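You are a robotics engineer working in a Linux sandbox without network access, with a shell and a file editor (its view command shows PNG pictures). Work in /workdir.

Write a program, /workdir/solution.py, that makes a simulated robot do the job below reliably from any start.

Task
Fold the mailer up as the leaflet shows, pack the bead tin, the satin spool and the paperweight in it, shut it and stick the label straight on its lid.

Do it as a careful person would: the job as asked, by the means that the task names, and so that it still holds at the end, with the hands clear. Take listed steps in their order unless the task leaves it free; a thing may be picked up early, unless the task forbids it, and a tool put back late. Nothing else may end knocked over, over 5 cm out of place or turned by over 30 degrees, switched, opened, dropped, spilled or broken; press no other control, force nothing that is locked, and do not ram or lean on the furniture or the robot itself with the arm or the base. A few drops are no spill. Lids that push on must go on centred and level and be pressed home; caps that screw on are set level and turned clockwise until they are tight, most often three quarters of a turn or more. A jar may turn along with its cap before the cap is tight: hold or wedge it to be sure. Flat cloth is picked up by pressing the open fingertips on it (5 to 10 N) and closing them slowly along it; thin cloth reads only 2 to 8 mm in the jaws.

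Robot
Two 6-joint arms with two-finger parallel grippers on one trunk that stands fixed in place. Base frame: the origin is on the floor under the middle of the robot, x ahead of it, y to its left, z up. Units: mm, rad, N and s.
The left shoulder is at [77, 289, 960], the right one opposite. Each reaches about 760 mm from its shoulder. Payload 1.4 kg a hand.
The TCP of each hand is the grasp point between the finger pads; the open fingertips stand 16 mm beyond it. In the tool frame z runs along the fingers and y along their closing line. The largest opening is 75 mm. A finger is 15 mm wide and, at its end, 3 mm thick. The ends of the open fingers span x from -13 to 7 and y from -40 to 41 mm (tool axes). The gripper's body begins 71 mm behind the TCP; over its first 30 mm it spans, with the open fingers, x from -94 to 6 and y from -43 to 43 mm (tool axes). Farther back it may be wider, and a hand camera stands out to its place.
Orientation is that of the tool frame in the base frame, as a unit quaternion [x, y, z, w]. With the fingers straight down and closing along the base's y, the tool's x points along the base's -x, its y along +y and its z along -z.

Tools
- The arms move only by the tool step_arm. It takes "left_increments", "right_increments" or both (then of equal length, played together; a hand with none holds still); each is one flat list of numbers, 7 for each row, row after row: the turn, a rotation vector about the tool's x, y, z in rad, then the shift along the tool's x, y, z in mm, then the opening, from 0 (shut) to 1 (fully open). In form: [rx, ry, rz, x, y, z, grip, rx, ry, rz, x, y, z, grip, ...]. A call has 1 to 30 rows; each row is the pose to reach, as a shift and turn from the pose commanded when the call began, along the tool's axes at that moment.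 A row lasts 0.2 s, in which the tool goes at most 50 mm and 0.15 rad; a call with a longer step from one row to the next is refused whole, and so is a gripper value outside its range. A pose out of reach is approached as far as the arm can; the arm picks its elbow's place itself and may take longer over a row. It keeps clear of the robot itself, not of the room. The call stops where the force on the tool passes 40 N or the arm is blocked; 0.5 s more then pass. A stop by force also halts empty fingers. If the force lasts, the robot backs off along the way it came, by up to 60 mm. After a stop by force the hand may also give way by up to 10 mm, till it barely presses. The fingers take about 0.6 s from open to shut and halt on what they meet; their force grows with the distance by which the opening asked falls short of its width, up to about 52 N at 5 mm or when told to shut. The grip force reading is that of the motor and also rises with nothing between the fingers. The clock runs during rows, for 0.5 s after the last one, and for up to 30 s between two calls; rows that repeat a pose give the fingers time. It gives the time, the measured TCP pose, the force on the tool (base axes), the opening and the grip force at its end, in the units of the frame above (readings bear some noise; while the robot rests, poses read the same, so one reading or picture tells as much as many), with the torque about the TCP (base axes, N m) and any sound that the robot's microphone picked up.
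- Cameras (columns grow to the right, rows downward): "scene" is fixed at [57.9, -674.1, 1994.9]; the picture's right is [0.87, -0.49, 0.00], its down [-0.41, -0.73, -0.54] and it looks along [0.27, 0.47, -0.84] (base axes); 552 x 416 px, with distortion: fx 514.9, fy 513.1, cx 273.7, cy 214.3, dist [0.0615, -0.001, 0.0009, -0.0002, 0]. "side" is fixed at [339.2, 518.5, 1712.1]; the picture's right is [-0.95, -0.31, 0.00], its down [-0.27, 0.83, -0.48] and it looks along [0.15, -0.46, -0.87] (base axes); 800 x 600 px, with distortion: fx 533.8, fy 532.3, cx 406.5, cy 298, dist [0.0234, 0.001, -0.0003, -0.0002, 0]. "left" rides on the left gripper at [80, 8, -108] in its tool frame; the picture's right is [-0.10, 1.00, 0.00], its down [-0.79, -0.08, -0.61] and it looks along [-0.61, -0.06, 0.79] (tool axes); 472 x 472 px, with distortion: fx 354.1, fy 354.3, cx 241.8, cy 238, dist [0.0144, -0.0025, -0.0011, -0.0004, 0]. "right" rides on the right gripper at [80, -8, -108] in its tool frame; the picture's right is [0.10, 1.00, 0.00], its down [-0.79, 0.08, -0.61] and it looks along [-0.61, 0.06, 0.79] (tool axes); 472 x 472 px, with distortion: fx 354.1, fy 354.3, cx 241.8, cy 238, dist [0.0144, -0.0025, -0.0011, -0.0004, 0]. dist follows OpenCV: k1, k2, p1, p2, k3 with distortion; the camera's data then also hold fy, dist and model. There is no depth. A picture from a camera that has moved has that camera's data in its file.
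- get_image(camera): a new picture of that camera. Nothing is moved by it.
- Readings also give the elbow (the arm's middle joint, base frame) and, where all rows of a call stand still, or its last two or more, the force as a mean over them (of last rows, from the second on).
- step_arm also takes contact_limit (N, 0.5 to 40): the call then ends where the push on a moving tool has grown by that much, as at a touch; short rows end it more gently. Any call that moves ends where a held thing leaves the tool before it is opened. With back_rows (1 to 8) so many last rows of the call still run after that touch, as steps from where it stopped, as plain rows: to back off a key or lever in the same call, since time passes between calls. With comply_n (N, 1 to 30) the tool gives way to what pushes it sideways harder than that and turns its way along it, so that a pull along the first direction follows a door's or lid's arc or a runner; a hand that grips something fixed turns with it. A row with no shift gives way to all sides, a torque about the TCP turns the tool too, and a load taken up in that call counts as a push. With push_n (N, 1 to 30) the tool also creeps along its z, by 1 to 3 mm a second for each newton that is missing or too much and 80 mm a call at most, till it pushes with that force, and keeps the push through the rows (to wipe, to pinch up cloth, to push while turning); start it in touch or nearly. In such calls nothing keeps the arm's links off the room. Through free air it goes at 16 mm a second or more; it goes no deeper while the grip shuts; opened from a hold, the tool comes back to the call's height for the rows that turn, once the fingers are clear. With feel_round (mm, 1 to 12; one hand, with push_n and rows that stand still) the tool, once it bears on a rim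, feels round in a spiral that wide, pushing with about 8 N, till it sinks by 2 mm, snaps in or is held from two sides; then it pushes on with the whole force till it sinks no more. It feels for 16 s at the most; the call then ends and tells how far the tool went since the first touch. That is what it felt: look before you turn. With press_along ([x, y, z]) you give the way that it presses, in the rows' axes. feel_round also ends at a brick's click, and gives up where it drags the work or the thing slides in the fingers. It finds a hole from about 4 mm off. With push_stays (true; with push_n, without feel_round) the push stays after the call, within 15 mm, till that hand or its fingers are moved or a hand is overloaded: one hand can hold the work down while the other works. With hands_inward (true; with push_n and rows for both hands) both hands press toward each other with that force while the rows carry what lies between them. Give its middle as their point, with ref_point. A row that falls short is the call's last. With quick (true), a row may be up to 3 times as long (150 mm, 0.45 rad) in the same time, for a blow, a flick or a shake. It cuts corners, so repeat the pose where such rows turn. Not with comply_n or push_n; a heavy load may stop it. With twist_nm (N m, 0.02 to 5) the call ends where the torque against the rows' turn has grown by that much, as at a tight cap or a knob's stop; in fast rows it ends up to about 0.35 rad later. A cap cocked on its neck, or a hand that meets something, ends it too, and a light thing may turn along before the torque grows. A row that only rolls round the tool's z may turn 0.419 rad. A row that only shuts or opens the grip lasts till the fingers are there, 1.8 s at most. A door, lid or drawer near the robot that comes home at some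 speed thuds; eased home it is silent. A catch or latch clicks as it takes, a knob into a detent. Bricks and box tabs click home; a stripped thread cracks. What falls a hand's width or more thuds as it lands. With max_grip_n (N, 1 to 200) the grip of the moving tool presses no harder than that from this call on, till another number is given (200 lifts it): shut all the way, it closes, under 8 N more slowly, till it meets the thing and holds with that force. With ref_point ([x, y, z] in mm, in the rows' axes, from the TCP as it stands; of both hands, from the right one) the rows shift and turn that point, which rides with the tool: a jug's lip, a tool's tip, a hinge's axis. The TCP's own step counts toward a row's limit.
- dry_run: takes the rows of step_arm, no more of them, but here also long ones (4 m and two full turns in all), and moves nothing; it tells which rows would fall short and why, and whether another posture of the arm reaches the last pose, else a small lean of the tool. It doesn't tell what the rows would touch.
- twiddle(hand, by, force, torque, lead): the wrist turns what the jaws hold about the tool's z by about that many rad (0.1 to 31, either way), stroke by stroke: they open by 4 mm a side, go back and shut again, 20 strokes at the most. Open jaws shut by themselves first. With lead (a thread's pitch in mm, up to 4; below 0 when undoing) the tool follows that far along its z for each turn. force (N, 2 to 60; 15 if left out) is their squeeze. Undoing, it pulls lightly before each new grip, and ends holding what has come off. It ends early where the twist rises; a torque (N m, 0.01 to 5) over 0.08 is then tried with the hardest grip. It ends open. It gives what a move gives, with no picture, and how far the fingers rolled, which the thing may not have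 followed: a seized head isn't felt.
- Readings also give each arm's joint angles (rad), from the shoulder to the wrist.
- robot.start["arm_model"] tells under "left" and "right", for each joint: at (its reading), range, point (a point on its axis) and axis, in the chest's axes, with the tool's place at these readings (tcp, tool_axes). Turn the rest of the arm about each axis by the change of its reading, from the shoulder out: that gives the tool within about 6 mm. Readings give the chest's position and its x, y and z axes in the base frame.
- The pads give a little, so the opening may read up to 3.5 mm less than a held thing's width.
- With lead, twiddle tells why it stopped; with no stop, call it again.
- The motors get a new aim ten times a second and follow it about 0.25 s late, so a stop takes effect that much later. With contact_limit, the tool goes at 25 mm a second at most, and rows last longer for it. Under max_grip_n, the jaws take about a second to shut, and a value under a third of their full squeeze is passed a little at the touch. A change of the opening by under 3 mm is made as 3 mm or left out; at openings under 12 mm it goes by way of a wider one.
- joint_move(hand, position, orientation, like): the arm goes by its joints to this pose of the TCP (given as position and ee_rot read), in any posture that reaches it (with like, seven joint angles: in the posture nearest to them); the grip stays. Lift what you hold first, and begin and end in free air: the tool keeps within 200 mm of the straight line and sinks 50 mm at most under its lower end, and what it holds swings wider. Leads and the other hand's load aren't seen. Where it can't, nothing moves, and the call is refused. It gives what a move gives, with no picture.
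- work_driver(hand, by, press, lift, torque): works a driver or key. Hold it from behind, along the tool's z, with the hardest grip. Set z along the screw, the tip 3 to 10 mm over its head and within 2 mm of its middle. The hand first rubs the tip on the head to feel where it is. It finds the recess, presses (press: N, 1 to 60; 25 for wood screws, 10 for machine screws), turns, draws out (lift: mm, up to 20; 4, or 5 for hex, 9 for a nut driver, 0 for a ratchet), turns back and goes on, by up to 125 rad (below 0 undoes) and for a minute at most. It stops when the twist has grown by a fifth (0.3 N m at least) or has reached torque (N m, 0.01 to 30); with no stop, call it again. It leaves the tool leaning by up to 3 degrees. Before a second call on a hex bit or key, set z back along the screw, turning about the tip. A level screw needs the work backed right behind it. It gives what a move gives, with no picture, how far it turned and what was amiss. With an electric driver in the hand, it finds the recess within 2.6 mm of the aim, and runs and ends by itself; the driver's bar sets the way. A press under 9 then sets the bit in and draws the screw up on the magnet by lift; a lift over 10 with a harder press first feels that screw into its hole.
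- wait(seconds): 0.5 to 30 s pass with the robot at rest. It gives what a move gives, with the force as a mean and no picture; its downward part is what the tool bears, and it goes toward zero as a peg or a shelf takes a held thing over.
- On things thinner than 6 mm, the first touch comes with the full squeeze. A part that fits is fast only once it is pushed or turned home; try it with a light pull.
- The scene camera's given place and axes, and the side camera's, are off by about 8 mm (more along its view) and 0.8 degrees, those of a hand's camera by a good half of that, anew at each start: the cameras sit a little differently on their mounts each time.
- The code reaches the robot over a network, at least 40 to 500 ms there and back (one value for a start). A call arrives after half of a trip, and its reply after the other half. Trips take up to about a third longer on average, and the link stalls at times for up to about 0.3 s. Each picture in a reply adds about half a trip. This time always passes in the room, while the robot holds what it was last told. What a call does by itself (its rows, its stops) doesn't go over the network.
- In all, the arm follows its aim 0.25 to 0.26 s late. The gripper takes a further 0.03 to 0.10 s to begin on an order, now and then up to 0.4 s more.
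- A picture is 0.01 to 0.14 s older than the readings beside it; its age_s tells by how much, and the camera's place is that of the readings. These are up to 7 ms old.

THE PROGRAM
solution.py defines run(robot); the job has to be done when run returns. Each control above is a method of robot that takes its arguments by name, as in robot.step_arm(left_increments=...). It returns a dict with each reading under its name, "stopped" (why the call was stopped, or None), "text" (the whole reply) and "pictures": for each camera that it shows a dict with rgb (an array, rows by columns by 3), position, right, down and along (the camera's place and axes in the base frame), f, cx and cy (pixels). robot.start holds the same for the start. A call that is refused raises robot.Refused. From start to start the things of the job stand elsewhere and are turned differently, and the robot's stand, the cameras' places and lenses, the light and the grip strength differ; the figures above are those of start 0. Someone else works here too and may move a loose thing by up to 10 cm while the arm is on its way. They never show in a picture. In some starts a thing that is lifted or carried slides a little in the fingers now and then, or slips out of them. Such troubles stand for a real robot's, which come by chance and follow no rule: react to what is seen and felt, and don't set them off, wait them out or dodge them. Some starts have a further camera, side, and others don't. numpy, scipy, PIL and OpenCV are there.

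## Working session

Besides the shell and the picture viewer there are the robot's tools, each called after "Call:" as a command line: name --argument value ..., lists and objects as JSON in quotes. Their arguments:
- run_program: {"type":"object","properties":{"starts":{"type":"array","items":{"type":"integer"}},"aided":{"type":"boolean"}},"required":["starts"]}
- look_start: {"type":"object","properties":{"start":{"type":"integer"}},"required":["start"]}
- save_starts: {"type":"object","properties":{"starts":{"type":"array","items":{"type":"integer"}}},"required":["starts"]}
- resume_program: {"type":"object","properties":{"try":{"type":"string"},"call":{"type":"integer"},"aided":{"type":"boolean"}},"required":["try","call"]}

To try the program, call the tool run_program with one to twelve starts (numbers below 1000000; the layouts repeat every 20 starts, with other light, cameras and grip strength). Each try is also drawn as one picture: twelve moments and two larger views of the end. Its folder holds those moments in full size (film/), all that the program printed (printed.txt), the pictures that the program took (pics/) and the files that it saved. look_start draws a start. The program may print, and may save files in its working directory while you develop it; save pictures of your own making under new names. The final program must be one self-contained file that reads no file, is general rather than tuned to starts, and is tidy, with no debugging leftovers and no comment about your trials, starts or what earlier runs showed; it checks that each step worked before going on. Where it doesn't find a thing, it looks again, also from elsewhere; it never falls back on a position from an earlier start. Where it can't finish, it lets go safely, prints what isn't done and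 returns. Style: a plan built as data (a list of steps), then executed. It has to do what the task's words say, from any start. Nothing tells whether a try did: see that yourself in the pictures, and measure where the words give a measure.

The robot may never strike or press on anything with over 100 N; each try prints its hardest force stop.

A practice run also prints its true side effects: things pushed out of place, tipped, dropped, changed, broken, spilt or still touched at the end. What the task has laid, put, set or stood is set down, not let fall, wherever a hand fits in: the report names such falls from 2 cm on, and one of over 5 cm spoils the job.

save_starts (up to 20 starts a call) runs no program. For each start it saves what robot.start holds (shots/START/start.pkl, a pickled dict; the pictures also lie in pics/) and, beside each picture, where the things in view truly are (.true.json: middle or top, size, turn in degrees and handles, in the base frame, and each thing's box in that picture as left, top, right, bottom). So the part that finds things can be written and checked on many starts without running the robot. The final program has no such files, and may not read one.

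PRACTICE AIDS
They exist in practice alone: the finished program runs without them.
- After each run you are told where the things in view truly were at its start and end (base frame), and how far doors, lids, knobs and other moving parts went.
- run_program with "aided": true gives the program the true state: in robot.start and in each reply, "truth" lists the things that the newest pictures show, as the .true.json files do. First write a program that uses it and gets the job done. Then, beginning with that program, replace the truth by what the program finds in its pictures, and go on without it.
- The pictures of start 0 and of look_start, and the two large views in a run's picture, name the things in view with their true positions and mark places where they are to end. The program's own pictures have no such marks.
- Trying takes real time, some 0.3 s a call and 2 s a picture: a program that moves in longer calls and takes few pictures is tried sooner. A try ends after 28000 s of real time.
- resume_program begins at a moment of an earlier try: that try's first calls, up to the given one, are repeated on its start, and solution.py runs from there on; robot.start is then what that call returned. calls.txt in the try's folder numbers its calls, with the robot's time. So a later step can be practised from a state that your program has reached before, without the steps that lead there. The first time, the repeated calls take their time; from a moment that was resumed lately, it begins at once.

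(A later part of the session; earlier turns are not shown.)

```bash
cd /workdir && ls && wc -l src/* dev/*.py && cat src/10_geom.py src/20_arm.py
```

```text
__pycache__
build.sh
calib1.py
calib2.py
dev
fitshape.py
hin.py
last.sh
ov.py
pics
runs
shots
solution.py
src
start0
t1.py
t2.py
t3.py
t4.py
v
   93 src/10_geom.py
   62 src/15_cam.py
  216 src/20_arm.py
  121 src/30_blank.py
   90 src/32_model.py
   61 src/40_job.py
   48 src/50_moves.py
   51 src/60_fold.py
   25 dev/cam.py
   26 dev/e1.py
   28 dev/e2.py
   11 dev/e3.py
    8 dev/e4.py
   13 dev/e5.py
   90 dev/help.py
    9 dev/kfit.py
   31 dev/kin.py
   51 dev/lib0.py
   41 dev/mock.py
   12 dev/mont.py
   14 dev/off.py
   17 dev/prim.py
   41 dev/shape.py
 1159 total
"""Fold the mailer, pack it, shut it and label it.

Units are mm, degrees (for card and hand angles) and rad (for joints). The flat blank serves as the target by which
both arms and all cameras are calibrated; from then on poses are those of the true fingertips.
"""
import copy

import cv2
import numpy as np
from scipy.ndimage import map_coordinates
from scipy.optimize import least_squares
from scipy.spatial.transform import Rotation

TABLE = 740.0                       # height of the table's top
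X, Y, Z = np.eye(3)


class Failed(Exception):
    """A step did not do what it should."""


# ---------------------------------------------------------------- geometry

def vec(*v):
    return np.array(v, float)


def unit(v):
    return v / (np.linalg.norm(v, axis=-1, keepdims=True) + 1e-12)


def turn(axis, degrees):
    return Rotation.from_rotvec(np.radians(degrees) * unit(np.asarray(axis, float))).as_matrix()


def exp_rot(v):
    return Rotation.from_rotvec(v).as_matrix()


def log_rot(R):
    return Rotation.from_matrix(R).as_rotvec()


def sind(a):
    return np.sin(np.radians(a))


def cosd(a):
    return np.cos(np.radians(a))


def wrap(degrees, period=360.0):
    return (degrees + period / 2) % period - period / 2


class Pose:
    """A rigid placement: pose(points) maps points out of it, a * b chains two."""

    def __init__(self, p=(0, 0, 0), R=np.eye(3)):
        self.p, self.R = np.array(p, float), np.array(R, float)

    def __call__(self, points):
        return np.asarray(points, float) @ self.R.T + self.p

    def __mul__(self, other):
        return Pose(self(other.p), self.R @ other.R)

    def inv(self):
        return Pose(-self.R.T @ self.p, self.R.T)

    def shifted(self, d):
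        return Pose(self.p + d, self.R)

    def towards(self, other, t):
        return Pose(self.p + (other.p - self.p) * t, self.R @ exp_rot(log_rot(self.R.T @ other.R) * t))

    @property
    def yaw(self):
        return np.degrees(np.arctan2(self.R[1, 0], self.R[0, 0]))


def flat(x, y, yaw, z=TABLE):
    return Pose((x, y, z), turn(Z, yaw))


def hinge(point, axis, degrees):
    R = turn(axis, degrees)
    return Pose(point - R @ point, R)


def hand(yaw=0.0, lean=0.0, towards=0.0):
    """Fingers down and turned by yaw (at 0 the camera looks along x), then leant so that they point to a bearing."""
    return turn(turn(Z, towards) @ -Y, lean) @ turn(Z, yaw) @ np.diag([-1.0, 1.0, -1.0])


# ---------------------------------------------------------------- arms

TIP = vec(0, 0, 16)                 # the fingertips, from the TCP
OPENING = 75.0
STICTION = vec(2, 6, 4, 4, 4, 4) / 1000       # how far each joint stays behind its aim
STIFFNESS = vec(75, 75, 72, 15.5, 11, 10) * 1000    # of the motors, in N mm a rad
FLEX = vec(2, 0.8, 2.2, 5, 9, 10) / 1e6             # of the links, which the readings don't show, in rad a N mm
BACKLASH = vec(2, 1, 0, 0, 0.3, 0.3) / 1000   # how far each link stays behind its motor
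# What is calibrated, as (expected value, spread): joint zeros; turn and shift of the camera's mount; turn and shift of
# the arm's foot; give of the joints under the arm's weight.
ARM_PRIOR = np.array([(0, .03)] * 3 + [(0, .07)] * 3 + [(0, .005)] * 3 + [(0, 3.5)] * 3 + [(0, .01), (-.015, .015), (0, .03)]
                     + [(0, 20)] * 3 + [(.006, .005), (.025, .012), (.13, .05), (.22, .08)]).T


class Press:
    """A force that the hand is to exert at a point given from the fingertips, in the hand's axes."""

    def __init__(self, force=(0, 0, 0), at=(0, 0, 0)):
        self.force, self.at = np.array(force, float), np.array(at, float)

    def wrench(self, pose):
        return np.r_[self.force, np.cross(pose.R @ self.at, self.force)]


class Arm:
    """Kinematics of one arm, as its motors read them and as they truly are."""

    def __init__(self, start, name):
        model = start["arm_model"][name]
        chest = Pose(start["chest position"], np.array(start["chest axes"]).T)
        self.name, self.side = name, 1 if name == "left" else -1
        self.joints = [i for i, a in enumerate(model["axis"]) if np.any(a)]
        self.zero, self.limits = np.array(model["at"])[self.joints], np.array(model["range"])[self.joints]
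        self.points = chest(model["point"])[self.joints]
        self.axes = unit(np.array(model["axis"])[self.joints] @ chest.R.T)
        self.cross = np.array([np.cross(np.eye(3), a) for a in self.axes])
        self.tool = chest * Pose(model["tcp"], Rotation.from_matrix(np.array(model["tool_axes"]).T).as_matrix())
        self.mount = self.tool.inv() * Camera(start["pictures"][name]).pose
        self.errors = ARM_PRIOR[0].copy()
        self.q = self.zero.copy()           # as last read
        self.aim = self.zero.copy()         # where the joints should be
        self.sent = self.tool               # the pose last commanded
        self.drift = np.zeros(6)            # which way each joint last went, -1 to 1
        self.trim = np.zeros(6)             # added to the aim to make up for what the readings show
        self.grip = 1.0
        self.wrench = np.zeros(6)           # the force and torque that the hand is told to exert

    def chain(self, q):
        """TCP place and axes, joint places and joint axes, for any array of joint readings."""
        R, t = np.eye(3), np.zeros(3)
        points, axes = np.empty(q.shape + (3,)), np.empty(q.shape + (3,))
        d = (q - self.zero)[..., None, None]
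        turns = np.eye(3) + np.sin(d) * self.cross + (1 - np.cos(d)) * (self.cross @ self.cross)
        for j in range(6):
            points[..., j, :], axes[..., j, :] = R @ self.points[j] + t, R @ self.axes[j]
            R = R @ turns[..., j, :, :]
            t = points[..., j, :] - R @ self.points[j]
        return R @ self.tool.p + t, R @ self.tool.R, points, axes

    def true_chain(self, q, drift=0.0, errors=None):
        """The same for the true arm, with the fingertips' place for the TCP's."""
        e = self.errors if errors is None else errors
        p, R, points, axes = self.chain(q)
        load = np.zeros(q.shape)
        for centre, last, mass in ((points[..., 2, :], 2, 1.5), (points[..., 3, :], 3, 1.2), (p - R @ vec(44, 0, 110), 5, 1)):
            arm = centre[..., None, :] - points[..., :last, :]
            load[..., :last] += mass * (arm[..., 0] * axes[..., :last, 1] - arm[..., 1] * axes[..., :last, 0]) / 1000
        p, R, points, axes = self.chain(q + e[:6] + load * np.r_[0, e[18:22], 0] - drift * BACKLASH)
        foot, about = exp_rot(e[12:15]), vec(380, 100, TABLE)
        shift = about - foot @ about + e[15:18]
        return (p + R @ TIP) @ foot.T + shift, foot @ R, points @ foot.T + shift, axes @ foot.T

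    def true_mount(self, errors=None):
        """The camera, from the fingertips."""
        e = self.errors if errors is None else errors
        return Pose(self.mount.p + e[9:12] - TIP, exp_rot(e[6:9]) @ self.mount.R)

    def torques(self, q, wrench):
        tip, _, points, axes = self.true_chain(q)
        return np.cross(axes, tip - points) @ wrench[:3] + axes @ wrench[3:]

    @property
    def pose(self):
        return Pose(*self.true_chain(self.q - FLEX * self.torques(self.q, self.wrench), self.drift)[:2])

    @property
    def goal(self):
        return Pose(*self.true_chain(self.aim)[:2])

    def solve(self, poses, q=None):
        """Joint readings that bring the fingertips to these poses, and how far each is from the joints' ends."""
        p, R = np.array([a.p for a in poses]), np.array([a.R for a in poses])
        q = np.broadcast_to(self.aim if q is None else q, (len(poses), 6)).copy()
        for _ in range(40):
            at, axes_at, points, axes = self.true_chain(q)
            miss = np.c_[(p - at) / 200, log_rot(R @ axes_at.swapaxes(1, 2))]
            size = np.linalg.norm(miss, axis=1)
            if size.max() < 2e-4:
                break
            J = np.concatenate([np.cross(axes, at[:, None] - points) / 200, axes], axis=2)
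            damping = (1e-4 + 0.05 * size)[:, None, None] * np.eye(6)
            step = np.linalg.solve(J @ J.swapaxes(1, 2) + damping, J @ miss[..., None])[..., 0]
            q += step / np.maximum(1, np.abs(step).max(axis=1, keepdims=True) / 0.4)
        room = np.minimum(q - self.limits[:, 0], self.limits[:, 1] - q)
        room[:, 2] = np.minimum(room[:, 2], q[:, 2] - 0.3)
        return q, np.where(size < 2e-3, room.min(axis=1), -1.0)

    def posture(self, poses):
        """Solve from the arm's usual posture, turned towards each pose."""
        d = np.array([a.p for a in poses]) - self.points[0]
        q = np.tile(vec(0, 0.7, 1.4, 0.9, 1.57, 0), (len(poses), 1))
        q[:, 0] = np.arctan2(d[:, 1], d[:, 0]) * self.axes[0, 2]
        return self.solve(poses, q)

    def line(self, *stops, step=30.0, swing=7.0):
        """Rows along straight lines. A stop is a pose, or else an opening in mm or a Press for the poses after it."""
        poses, grips, wrenches, last, grip, wrench, press = [], [], [], self.goal, self.grip, self.wrench, None
        for stop in stops:
            if isinstance(stop, Press):
                press = stop
            elif not isinstance(stop, Pose):
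                grip = min(1.0, stop / OPENING)
            else:
                after = wrench if press is None else press.wrench(stop)
                angle = np.degrees(np.linalg.norm(log_rot(last.R.T @ stop.R)))
                n = int(np.ceil(max(np.linalg.norm(stop.p - last.p) / step, angle / swing, np.abs(after - wrench)[:3].max() / 4, 1e-3)))
                poses += [last.towards(stop, (i + 1) / n) for i in range(n)]
                grips += [grip] * n
                wrenches += list(np.linspace(wrench, after, n + 1)[1:])
                last, wrench = stop, after
        q, room = self.posture(poses)
        if room.min() < 0.03:
            raise Failed(f"the {self.name} hand cannot reach {poses[room.argmin()].p.round()}")
        return list(zip(q, grips, wrenches))

    def sweep(self, pose, opening=None):
        """Rows that turn the joints evenly to a pose."""
        (q,), (room,) = self.posture([pose])
        if room < 0.03:
            raise Failed(f"the {self.name} hand cannot reach {pose.p.round()}")
        return self.sweep_joints(q, opening=opening)

    def sweep_joints(self, *stops, opening=None):
        """Rows that turn the joints evenly through these readings, easing off and in."""
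        grip, path = self.grip if opening is None else min(1.0, opening / OPENING), np.array([self.aim, *stops])
        gone = np.r_[0, np.cumsum((np.abs(np.diff(path, axis=0)) * vec(1, 1, 1, 0.8, 0.8, 0.7)).max(axis=1) + 1e-6)]
        t = np.linspace(0, 1, 4 + int(gone[-1] / 0.075))[1:]
        return [(q, grip, np.zeros(6)) for q in np.transpose([np.interp(t * t * (3 - 2 * t) * gone[-1], gone, j) for j in path.T])]

    def commands(self, rows):
        """The TCP poses to send for these rows: ahead of their aims by what the joints stick and give."""
        out, aim, drift, last = [], self.aim, self.drift, self.sent
        for q, grip, wrench in rows:
            drift = np.clip(drift + (q - aim) / 0.002, -1, 1)
            give = self.torques(q, wrench) * (1 / STIFFNESS + FLEX)
            pose = Pose(*self.chain(q + drift * STICTION + give + self.trim)[:2])
            n = int(max(np.linalg.norm(pose.p - last.p) / 48, np.linalg.norm(log_rot(last.R.T @ pose.R)) / 0.145)) + 1
            out += [(last.towards(pose, (i + 1) / n), grip, q, drift, wrench) for i in range(n)]
            aim, last = q, pose
        return out


class Machine:
    """The robot: plays rows on both arms and keeps their state."""

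    def __init__(self, robot):
        self.robot, self.reply = robot, robot.start
        self.left, self.right = self.arms = [Arm(robot.start, name) for name in ("left", "right")]
        self.read(robot.start)

    def read(self, reply):
        self.reply = reply
        for arm in self.arms:
            tcp = Pose(reply[arm.name + "_position"], Rotation.from_quat(reply[arm.name + "_ee_rot"]).as_matrix())
            arm.q = np.array(reply[arm.name + "_joint angles"])[arm.joints]
            p, R, points, axes = arm.chain(arm.q)
            J = np.c_[np.cross(axes, p - points) / 0.1, axes / 0.001].T
            miss = np.r_[(tcp.p - p) / 0.1, log_rot(tcp.R @ R.T) / 0.001]
            arm.q += np.linalg.solve(J.T @ J + np.eye(6) / 0.001 ** 2, J.T @ miss)
            arm.tcp, arm.opening = tcp, reply[arm.name + "_opening"]
            arm.force = np.array(reply[arm.name + "_contact_force"])

    def play(self, rows, **options):
        """Play {arm: rows} together; the shorter list waits at its end. Tells what was heard."""
        plans = {arm: arm.commands(r) for arm, r in rows.items()}
        count, heard = max(map(len, plans.values())), ""
        for first in range(0, count, 30):
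            args = {}
            for arm, plan in plans.items():
                part = (plan + plan[-1:] * count)[first:min(count, first + 30)]
                steps = [(arm.sent.inv() * pose, grip) for pose, grip, *_ in part]
                args[arm.name + "_increments"] = [float(v) for s, grip in steps for v in (*log_rot(s.R), *s.p, grip)]
                arm.sent, arm.grip, arm.aim, arm.drift, arm.wrench = part[-1]
            self.read(self.robot.step_arm(**args, **options))
            heard += str(self.reply.get("sound", ""))
            if self.reply["stopped"] or "out of reach" in self.reply["text"]:
                for arm in plans:
                    arm.sent, arm.aim, arm.trim, arm.wrench = arm.tcp, arm.q.copy(), np.zeros(6), np.zeros(6)
                raise Failed(f"the arm stopped short: {self.reply['stopped'] or 'out of reach'}")
        return heard

    def move(self, arm, *stops, step=30.0, swing=7.0, **options):
        return self.play({arm: arm.line(*stops, step=step, swing=swing)}, **options)

    def settle(self):
        """Wait till the arms have stopped swinging."""
        for _ in range(5):
            before = np.array([arm.q for arm in self.arms])
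            self.read(self.robot.wait(seconds=0.6))
            if np.abs(before - [arm.q for arm in self.arms]).max() < 0.0015:
                break

    def picture(self, name):
        return Camera(self.robot.get_image(camera=name)["pictures"][name])
```

```bash
cd /workdir && cat src/15_cam.py src/32_model.py src/40_job.py src/50_moves.py
```

```text
# ---------------------------------------------------------------- cameras

class Camera:
    """One picture with its lens and place."""

    def __init__(self, data):
        axes = np.array([data["right"], data["down"], data["along"]], float).T
        self.pose = Pose(data["position"], Rotation.from_matrix(axes).as_matrix())
        self.focal, self.centre = vec(data["f"], data.get("fy", data["f"])), vec(data["cx"], data["cy"])
        self.dist = np.array(data.get("dist", np.zeros(5)), float)
        self.rgb = np.ascontiguousarray(data["rgb"])
        logs = np.log(self.rgb.astype(np.float32) + 4)
        self.pink = logs[..., 0] + logs[..., 2] - 2 * logs[..., 1]
        dark = cv2.morphologyEx((self.rgb.max(axis=2) < 70).astype(np.uint8), cv2.MORPH_OPEN, np.ones((5, 5)))
        self.hidden = cv2.dilate(dark, np.ones((5, 5)))

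    def at(self, pose):
        other = copy.copy(self)
        other.pose = pose
        return other

    def pixels(self, local):
        """Pixels of points given in the camera's own axes."""
        x, y = (local[..., i] / np.maximum(local[..., 2], 1.0) for i in (0, 1))
        r2 = np.minimum(x * x + y * y, 3.0)
        k1, k2, p1, p2, _ = self.dist
        radial = 1 + k1 * r2 + k2 * r2 * r2
        return np.stack([x * radial + 2 * p1 * x * y + p2 * (r2 + 2 * x * x),
                         y * radial + 2 * p2 * x * y + p1 * (r2 + 2 * y * y)], axis=-1) * self.focal + self.centre

    def project(self, points):
        return self.pixels((np.asarray(points, float) - self.pose.p) @ self.pose.R)

    def on_level(self, pixels, z):
        """Where the pixels' rays meet a level plane."""
        K = np.array([[self.focal[0], 0, self.centre[0]], [0, self.focal[1], self.centre[1]], [0, 0, 1]])
        xy = cv2.undistortPoints(np.asarray(pixels, float).reshape(-1, 1, 2), K, self.dist).reshape(-1, 2)
        rays = np.c_[xy, np.ones(len(xy))] @ self.pose.R.T
        return self.pose.p + rays * (z - self.pose.p[2]) / rays[:, 2:]

    def sample(self, image, points, outside=0):
        """The image's values at a grid of points in space."""
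        uv = self.project(points).astype(np.float32)
        return cv2.remap(image, uv[..., 0], uv[..., 1], cv2.INTER_LINEAR, borderValue=outside)

    def card_edges(self, points, along, outward, reach):
        """Seek the step from card to no card across each projected edge point: (found, pixel, normal)."""
        uv = self.project(points)
        tangent = unit(self.project(points + 0.5 * along) - uv)
        normal = np.c_[-tangent[:, 1], tangent[:, 0]]
        normal *= np.sign(((self.project(points + outward) - uv) * normal).sum(axis=1))[:, None]
        t = np.arange(-reach - 1.5, reach + 1.6, 0.5)
        grid = (uv[:, None] + t[:, None] * normal[:, None])[..., ::-1].transpose(2, 0, 1)
        value, hidden = map_coordinates(self.pink, grid, order=1), map_coordinates(self.hidden, grid, order=0, cval=1) > 0
        step, t = np.where(hidden[:, :-6] | hidden[:, 6:], 0, value[:, :-6] - value[:, 6:]), t[3:-3]
        best = np.argmax(step * (1 - 0.3 * np.abs(t) / reach), axis=1)
        peak = step[np.arange(len(best)), best]
        weight = np.clip(step - 0.6 * peak[:, None], 0, None) * (np.abs(t - t[best, None]) < 3)
        offset = (weight * t).sum(axis=1) / (weight.sum(axis=1) + 1e-9)
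        return peak > 0.2, uv + offset[:, None] * normal, normal


def panel_table():
    """Each panel, parents first: (parent, the middle of its crease, the bearing it lies out along, its outline)."""
    def both(*half):
        return [*half, *[(x, -y) for x, y in half[::-1]]]

    panels = {"floor": (None, (0, 0), 0, both((-HALF_X, HALF_Y), (HALF_X, HALF_Y))),
              "front wall": ("floor", (-HALF_X, 0), 180, both((-117.4, 86), (-HALF_X, 86))),
              "back wall": ("floor", (HALF_X, 0), 0, both((HALF_X, 86), (117, 86))),
              "lid": ("back wall", (117, 0), 0, both((117, 77.5), (221.5, 77.5))),
              "tuck": ("lid", (221.5, 0), 0, both((221.5, 72.7), (265, 72.5), (278.5, 58)))}
    ear = [(56.5, EAR_Y), (115, EAR_Y), (114, 108.6), (99.1, 135.1), (57, 135.1)]
    wing = [(118, WING_Y), (122.2, 92), (129.4, 103), (138.7, 113), (162.8, 131), (196.1, 131), (215.5, WING_Y)]
    for side, s in (("left", 1), ("right", -1)):
        for name, parent, (x, y), outline in (
                ("front ear", "front wall", (-85.5, EAR_Y), [(-x, y) for x, y in ear]),
                ("back ear", "back wall", (85.5, EAR_Y), ear),
                ("outer wall", "floor", (0, HALF_Y), [(-55.8, HALF_Y), (-55.8, 151.3), (55.8, 151.3), (55.8, HALF_Y)]),
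                ("wall top", side + " outer wall", (0, 151.3), [(-53, 151.3), (-52, 158), (52, 158), (53, 151.3)]),
                ("inner wall", side + " wall top", (0, 158), [(-51.6, 158), (-48.6, 219.4), (48.6, 219.4), (51.6, 158)]),
                ("lid wing", "lid", (170, WING_Y), wing)):
            panels[f"{side} {name}"] = (parent, (x, s * y), s * 90, [(x, s * y) for x, y in outline])
    return panels


PANELS = panel_table()


def crease_frame(name):
    """A crease's frame in the flat blank: x runs out along the panel, y along the crease."""
    _, (x, y), bearing, _ = PANELS[name]
    return flat(x, y, bearing, CARD / 2)


def panel_poses(box, angles):
    """For each panel, the pose that takes the flat blank's points to where that panel has them."""
    poses = {"floor": box}
    for name, (parent, *_) in list(PANELS.items())[1:]:
        crease = crease_frame(name)
        poses[name] = poses[parent] * hinge(crease.p, -crease.R[:, 1], angles[name])
    return poses


# ---------------------------------------------------------------- keeping clear

class Slab:
    """A convex outline with a thickness, as something to keep clear of."""

    def __init__(self, pose, outline, low, high):
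        corners = np.array(outline, float)
        normals = unit((np.roll(corners, -1, axis=0) - corners) @ np.array([[0, -1.0], [1, 0]]))
        self.normals = normals * np.sign(((corners - corners.mean(axis=0)) * normals).sum(axis=1))[:, None]
        self.pose, self.offsets, self.low, self.high = pose, (corners * self.normals).sum(axis=1), low, high

    def distance(self, points):
        p = (points - self.pose.p) @ self.pose.R
        across, up = (p[..., :2] @ self.normals.T - self.offsets).max(axis=-1), np.maximum(self.low - p[..., 2], p[..., 2] - self.high)
        return np.hypot(np.maximum(across, 0), np.maximum(up, 0)) + np.minimum(np.maximum(across, up), 0)


def block(pose, half_x, half_y, height):
    return Slab(pose, [(half_x, half_y), (half_x, -half_y), (-half_x, -half_y), (-half_x, half_y)], -50, height)


PLINTH = block(flat(-30, 0, 0), 200, 430, 115)      # the robot's own stand


def hand_balls(side):
    """Balls that fill a shut hand, from its fingertips: x, y, z, radius, and the share of the opening they move by."""
    balls = [(x, s * r, z, r, s / 2) for z, r, n in ((-13, 3.3, 3), (-23, 4.7, 3), (-35, 6.5, 3), (-49, 9, 3), (-63, 12, 3))
             for x in np.linspace(0.75 * z - 6 + r, 6 - r, n) for s in (-1, 1)]
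    balls += [(x, s * 32, -85, 11, s / 8) for x in (-83, -55, -28, -1) for s in (-1, 0, 1)]
    balls += [(-44, 0, z, 30, 0) for z in (-120, -150)] + [(88, side * 8, -131, 21, 0), (55, side * 5, -118, 14, 0), (20, 0, -110, 16, 0)]
    return np.array(balls)


FINGER_BALLS = 30                                   # how many of them belong to the fingers


def arm_balls(arm, rows):
    """Centres (row, ball, 3) and radii of the balls that fill a hand and its arm."""
    tip, R, joints, axes = arm.true_chain(np.array([row[0] for row in rows]))
    balls, openings = hand_balls(arm.side), OPENING * np.array([row[1] for row in rows])
    local = balls[:, :3] + openings[:, None, None] * balls[:, 4:] * Y
    wrist = tip - R @ vec(44, 0, 182)
    links = [wrist, joints[:, 4], joints[:, 4] + 0.6 * (joints[:, 4] - wrist), (wrist + joints[:, 3]) / 2]
    links += [joints[:, a] + t * (joints[:, a - 1] - joints[:, a]) for a in (3, 2) for t in (0, 0.2, 0.4, 0.6, 0.8)]
    centres = np.concatenate([tip[:, None] + local @ R.swapaxes(1, 2), np.stack(links, axis=1)], axis=1)
    return centres, np.r_[balls[:, 3], 32, 32, 30, 34, np.full(10, 40.0)]


# ---------------------------------------------------------------- the job

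class Job(Machine):
    """What is known of the things, and the steps that are done to them."""

    def __init__(self, robot):
        super().__init__(robot)
        self.box = None             # the mailer's pose
        self.angles = dict.fromkeys(PANELS, 0.0)
        self.things = {}            # what else stands on the table
        self.fixed = {}             # the fixed cameras' true places

    def rest_pose(self, arm):
        return Pose((300, arm.side * 430, 960), hand(arm.side * 10))

    def park(self, *arms):
        self.play({arm: arm.sweep(self.rest_pose(arm), OPENING) for arm in arms})

    def find_blank(self):
        names = [name for name in self.robot.start["pictures"] if name not in ("left", "right")]
        self.park(*self.arms)
        cameras = [self.picture(name) for name in names]
        score, self.box = spot_blank(cameras)
        for name, camera in zip(names, cameras):
            self.fixed[name] = place_camera(camera, self.box, [np.zeros(6)], (14, 8, 5, 3), (0.015, 8))[1].pose

    def view_poses(self, arm, count):
        """Poses from which a hand sees the blank well, as unlike each other as its reach allows."""
        rng = np.random.default_rng(0)
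        poses = []
        for _ in range(600):
            R = hand(rng.uniform(-110, 110)) @ turn(Y, rng.uniform(-5, 35)) @ turn(X, rng.uniform(-25, 25))
            target = self.box((rng.uniform(-20, 90), rng.uniform(-60, 60), 0))
            pose = Pose(target - R @ (unit(vec(-0.4, 0, 0.92)) * rng.uniform(230, 300) + vec(80, 0, -124)), R)
            if pose.p[2] > 835 and pose.p[0] > 270 and self.box.inv()(pose.p)[0] < 150:
                poses.append(pose)
        q, room = arm.posture(poses)
        q = q[room > 0.12]
        scaled = q * vec(2, 2, 1.5, 2, 2, 1)
        chosen = [int(np.argmin(np.abs(q[:, 5]) + np.abs(q[:, 4] - 1.57)))]
        while len(chosen) < min(count, len(q)):
            chosen.append(int(np.linalg.norm(scaled[:, None] - scaled[chosen], axis=2).min(axis=1).argmax()))
        return q[sorted(chosen, key=lambda i: q[i, 5])]

    def calibrate(self, arm):
        views = []
        for q in self.view_poses(arm, 9):
            self.play({arm: arm.sweep_joints(q, opening=OPENING)})
            self.settle()
            camera = self.picture(arm.name).at(arm.pose * arm.true_mount())
            seeds = [vec(a, b, 0, 0, 0, 0) for a in (0, -2, 2) for b in (0, -2, 2)]
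            count, placed, edges = place_camera(camera, self.box, seeds, (30 if len(views) < 3 else 14, 14, 8, 5, 4))
            if count > 0.62:
                views.append((arm.q, arm.drift, placed, edges))
                misfit = fit_arm(arm, views, self.box)
        ends = finger_ends([v[2] for v in views], arm.true_mount())
        misfit = fit_arm(arm, views, self.box, ends)
        LOG(arm.name, len(views), round(misfit, 2), (arm.errors - ARM_PRIOR[0]) / ARM_PRIOR[1])
        self.park(arm)

    # ------------------------------------------------------------ moving about

    def other(self, arm):
        return self.right if arm is self.left else self.left

    def clearance(self, arm, rows, angles=None, touching=(), other_rows=None):
        """The least room round an arm along these rows, and what it is to. The fingers may meet the touching panels."""
        centres, radii = arm_balls(arm, rows)
        poses, other = panel_poses(self.box, {**self.angles, **(angles or {})}), self.other(arm)
        room = {name: (thing.distance(centres) - radii).min() for name, thing in {**self.things, "stand": PLINTH}.items()}
        room["table"] = (centres[..., 2] - radii - TABLE)[:, FINGER_BALLS:].min()
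        for name, pose in poses.items():
            gaps = Slab(pose, PANELS[name][3], 0, CARD).distance(centres) - radii
            room[name] = min(gaps[:, FINGER_BALLS:].min(), np.inf if name in touching else gaps[:, :FINGER_BALLS].min() + 6)
        for theirs, sizes in [arm_balls(other, other_rows or [(other.aim, other.grip)])]:
            theirs = theirs if len(theirs) == len(centres) else theirs[-1:]
            room["other arm"] = (np.linalg.norm(centres[:, :, None] - theirs[:, None], axis=3) - radii[:, None] - sizes).min() - 8
        name = min(room, key=room.get)
        return room[name], name

    def travel(self, arm, pose, opening):
        """Take a hand through free air to a pose, by the first way that leaves room."""
        (goal,), (room,) = arm.posture([pose])
        if room < 0.03:
            raise Failed(f"the {arm.name} hand cannot reach {pose.p.round()}")

        def aside(p, back, up):
            return p.shifted(up * Z - back * p.R[:, 2])

        here, ways = arm.goal, []
        for back, up in ((0, 60), (70, 0), (50, 80), (0, 150), (120, 60)):
            ways += [[aside(here, back, up)], [aside(pose, back, up)], [aside(here, back, up), aside(pose, back, up)]]
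        ways += [way[:1] + [self.rest_pose(arm)] + way[1:] for way in ways[2::3]]
        best = (-np.inf, None, None)
        for way in [[]] + ways:
            q, room = arm.posture(way + [pose])
            if room.min() > 0.05 or not way:
                rows = arm.sweep_joints(*q, opening=opening)
                best = max(best, (*self.clearance(arm, rows[2:]), rows), key=lambda b: b[0])
                if best[0] > 14:
                    break
        LOG('   travel', arm.name, round(best[0]), best[1], len(way))
        self.play({arm: best[2]})

    def crease(self, name, along=0.0):
        """A crease's frame as it stands now, moved along the crease."""
        return panel_poses(self.box, self.angles)[PANELS[name][0]] * crease_frame(name) * Pose((0, along, 0))
```

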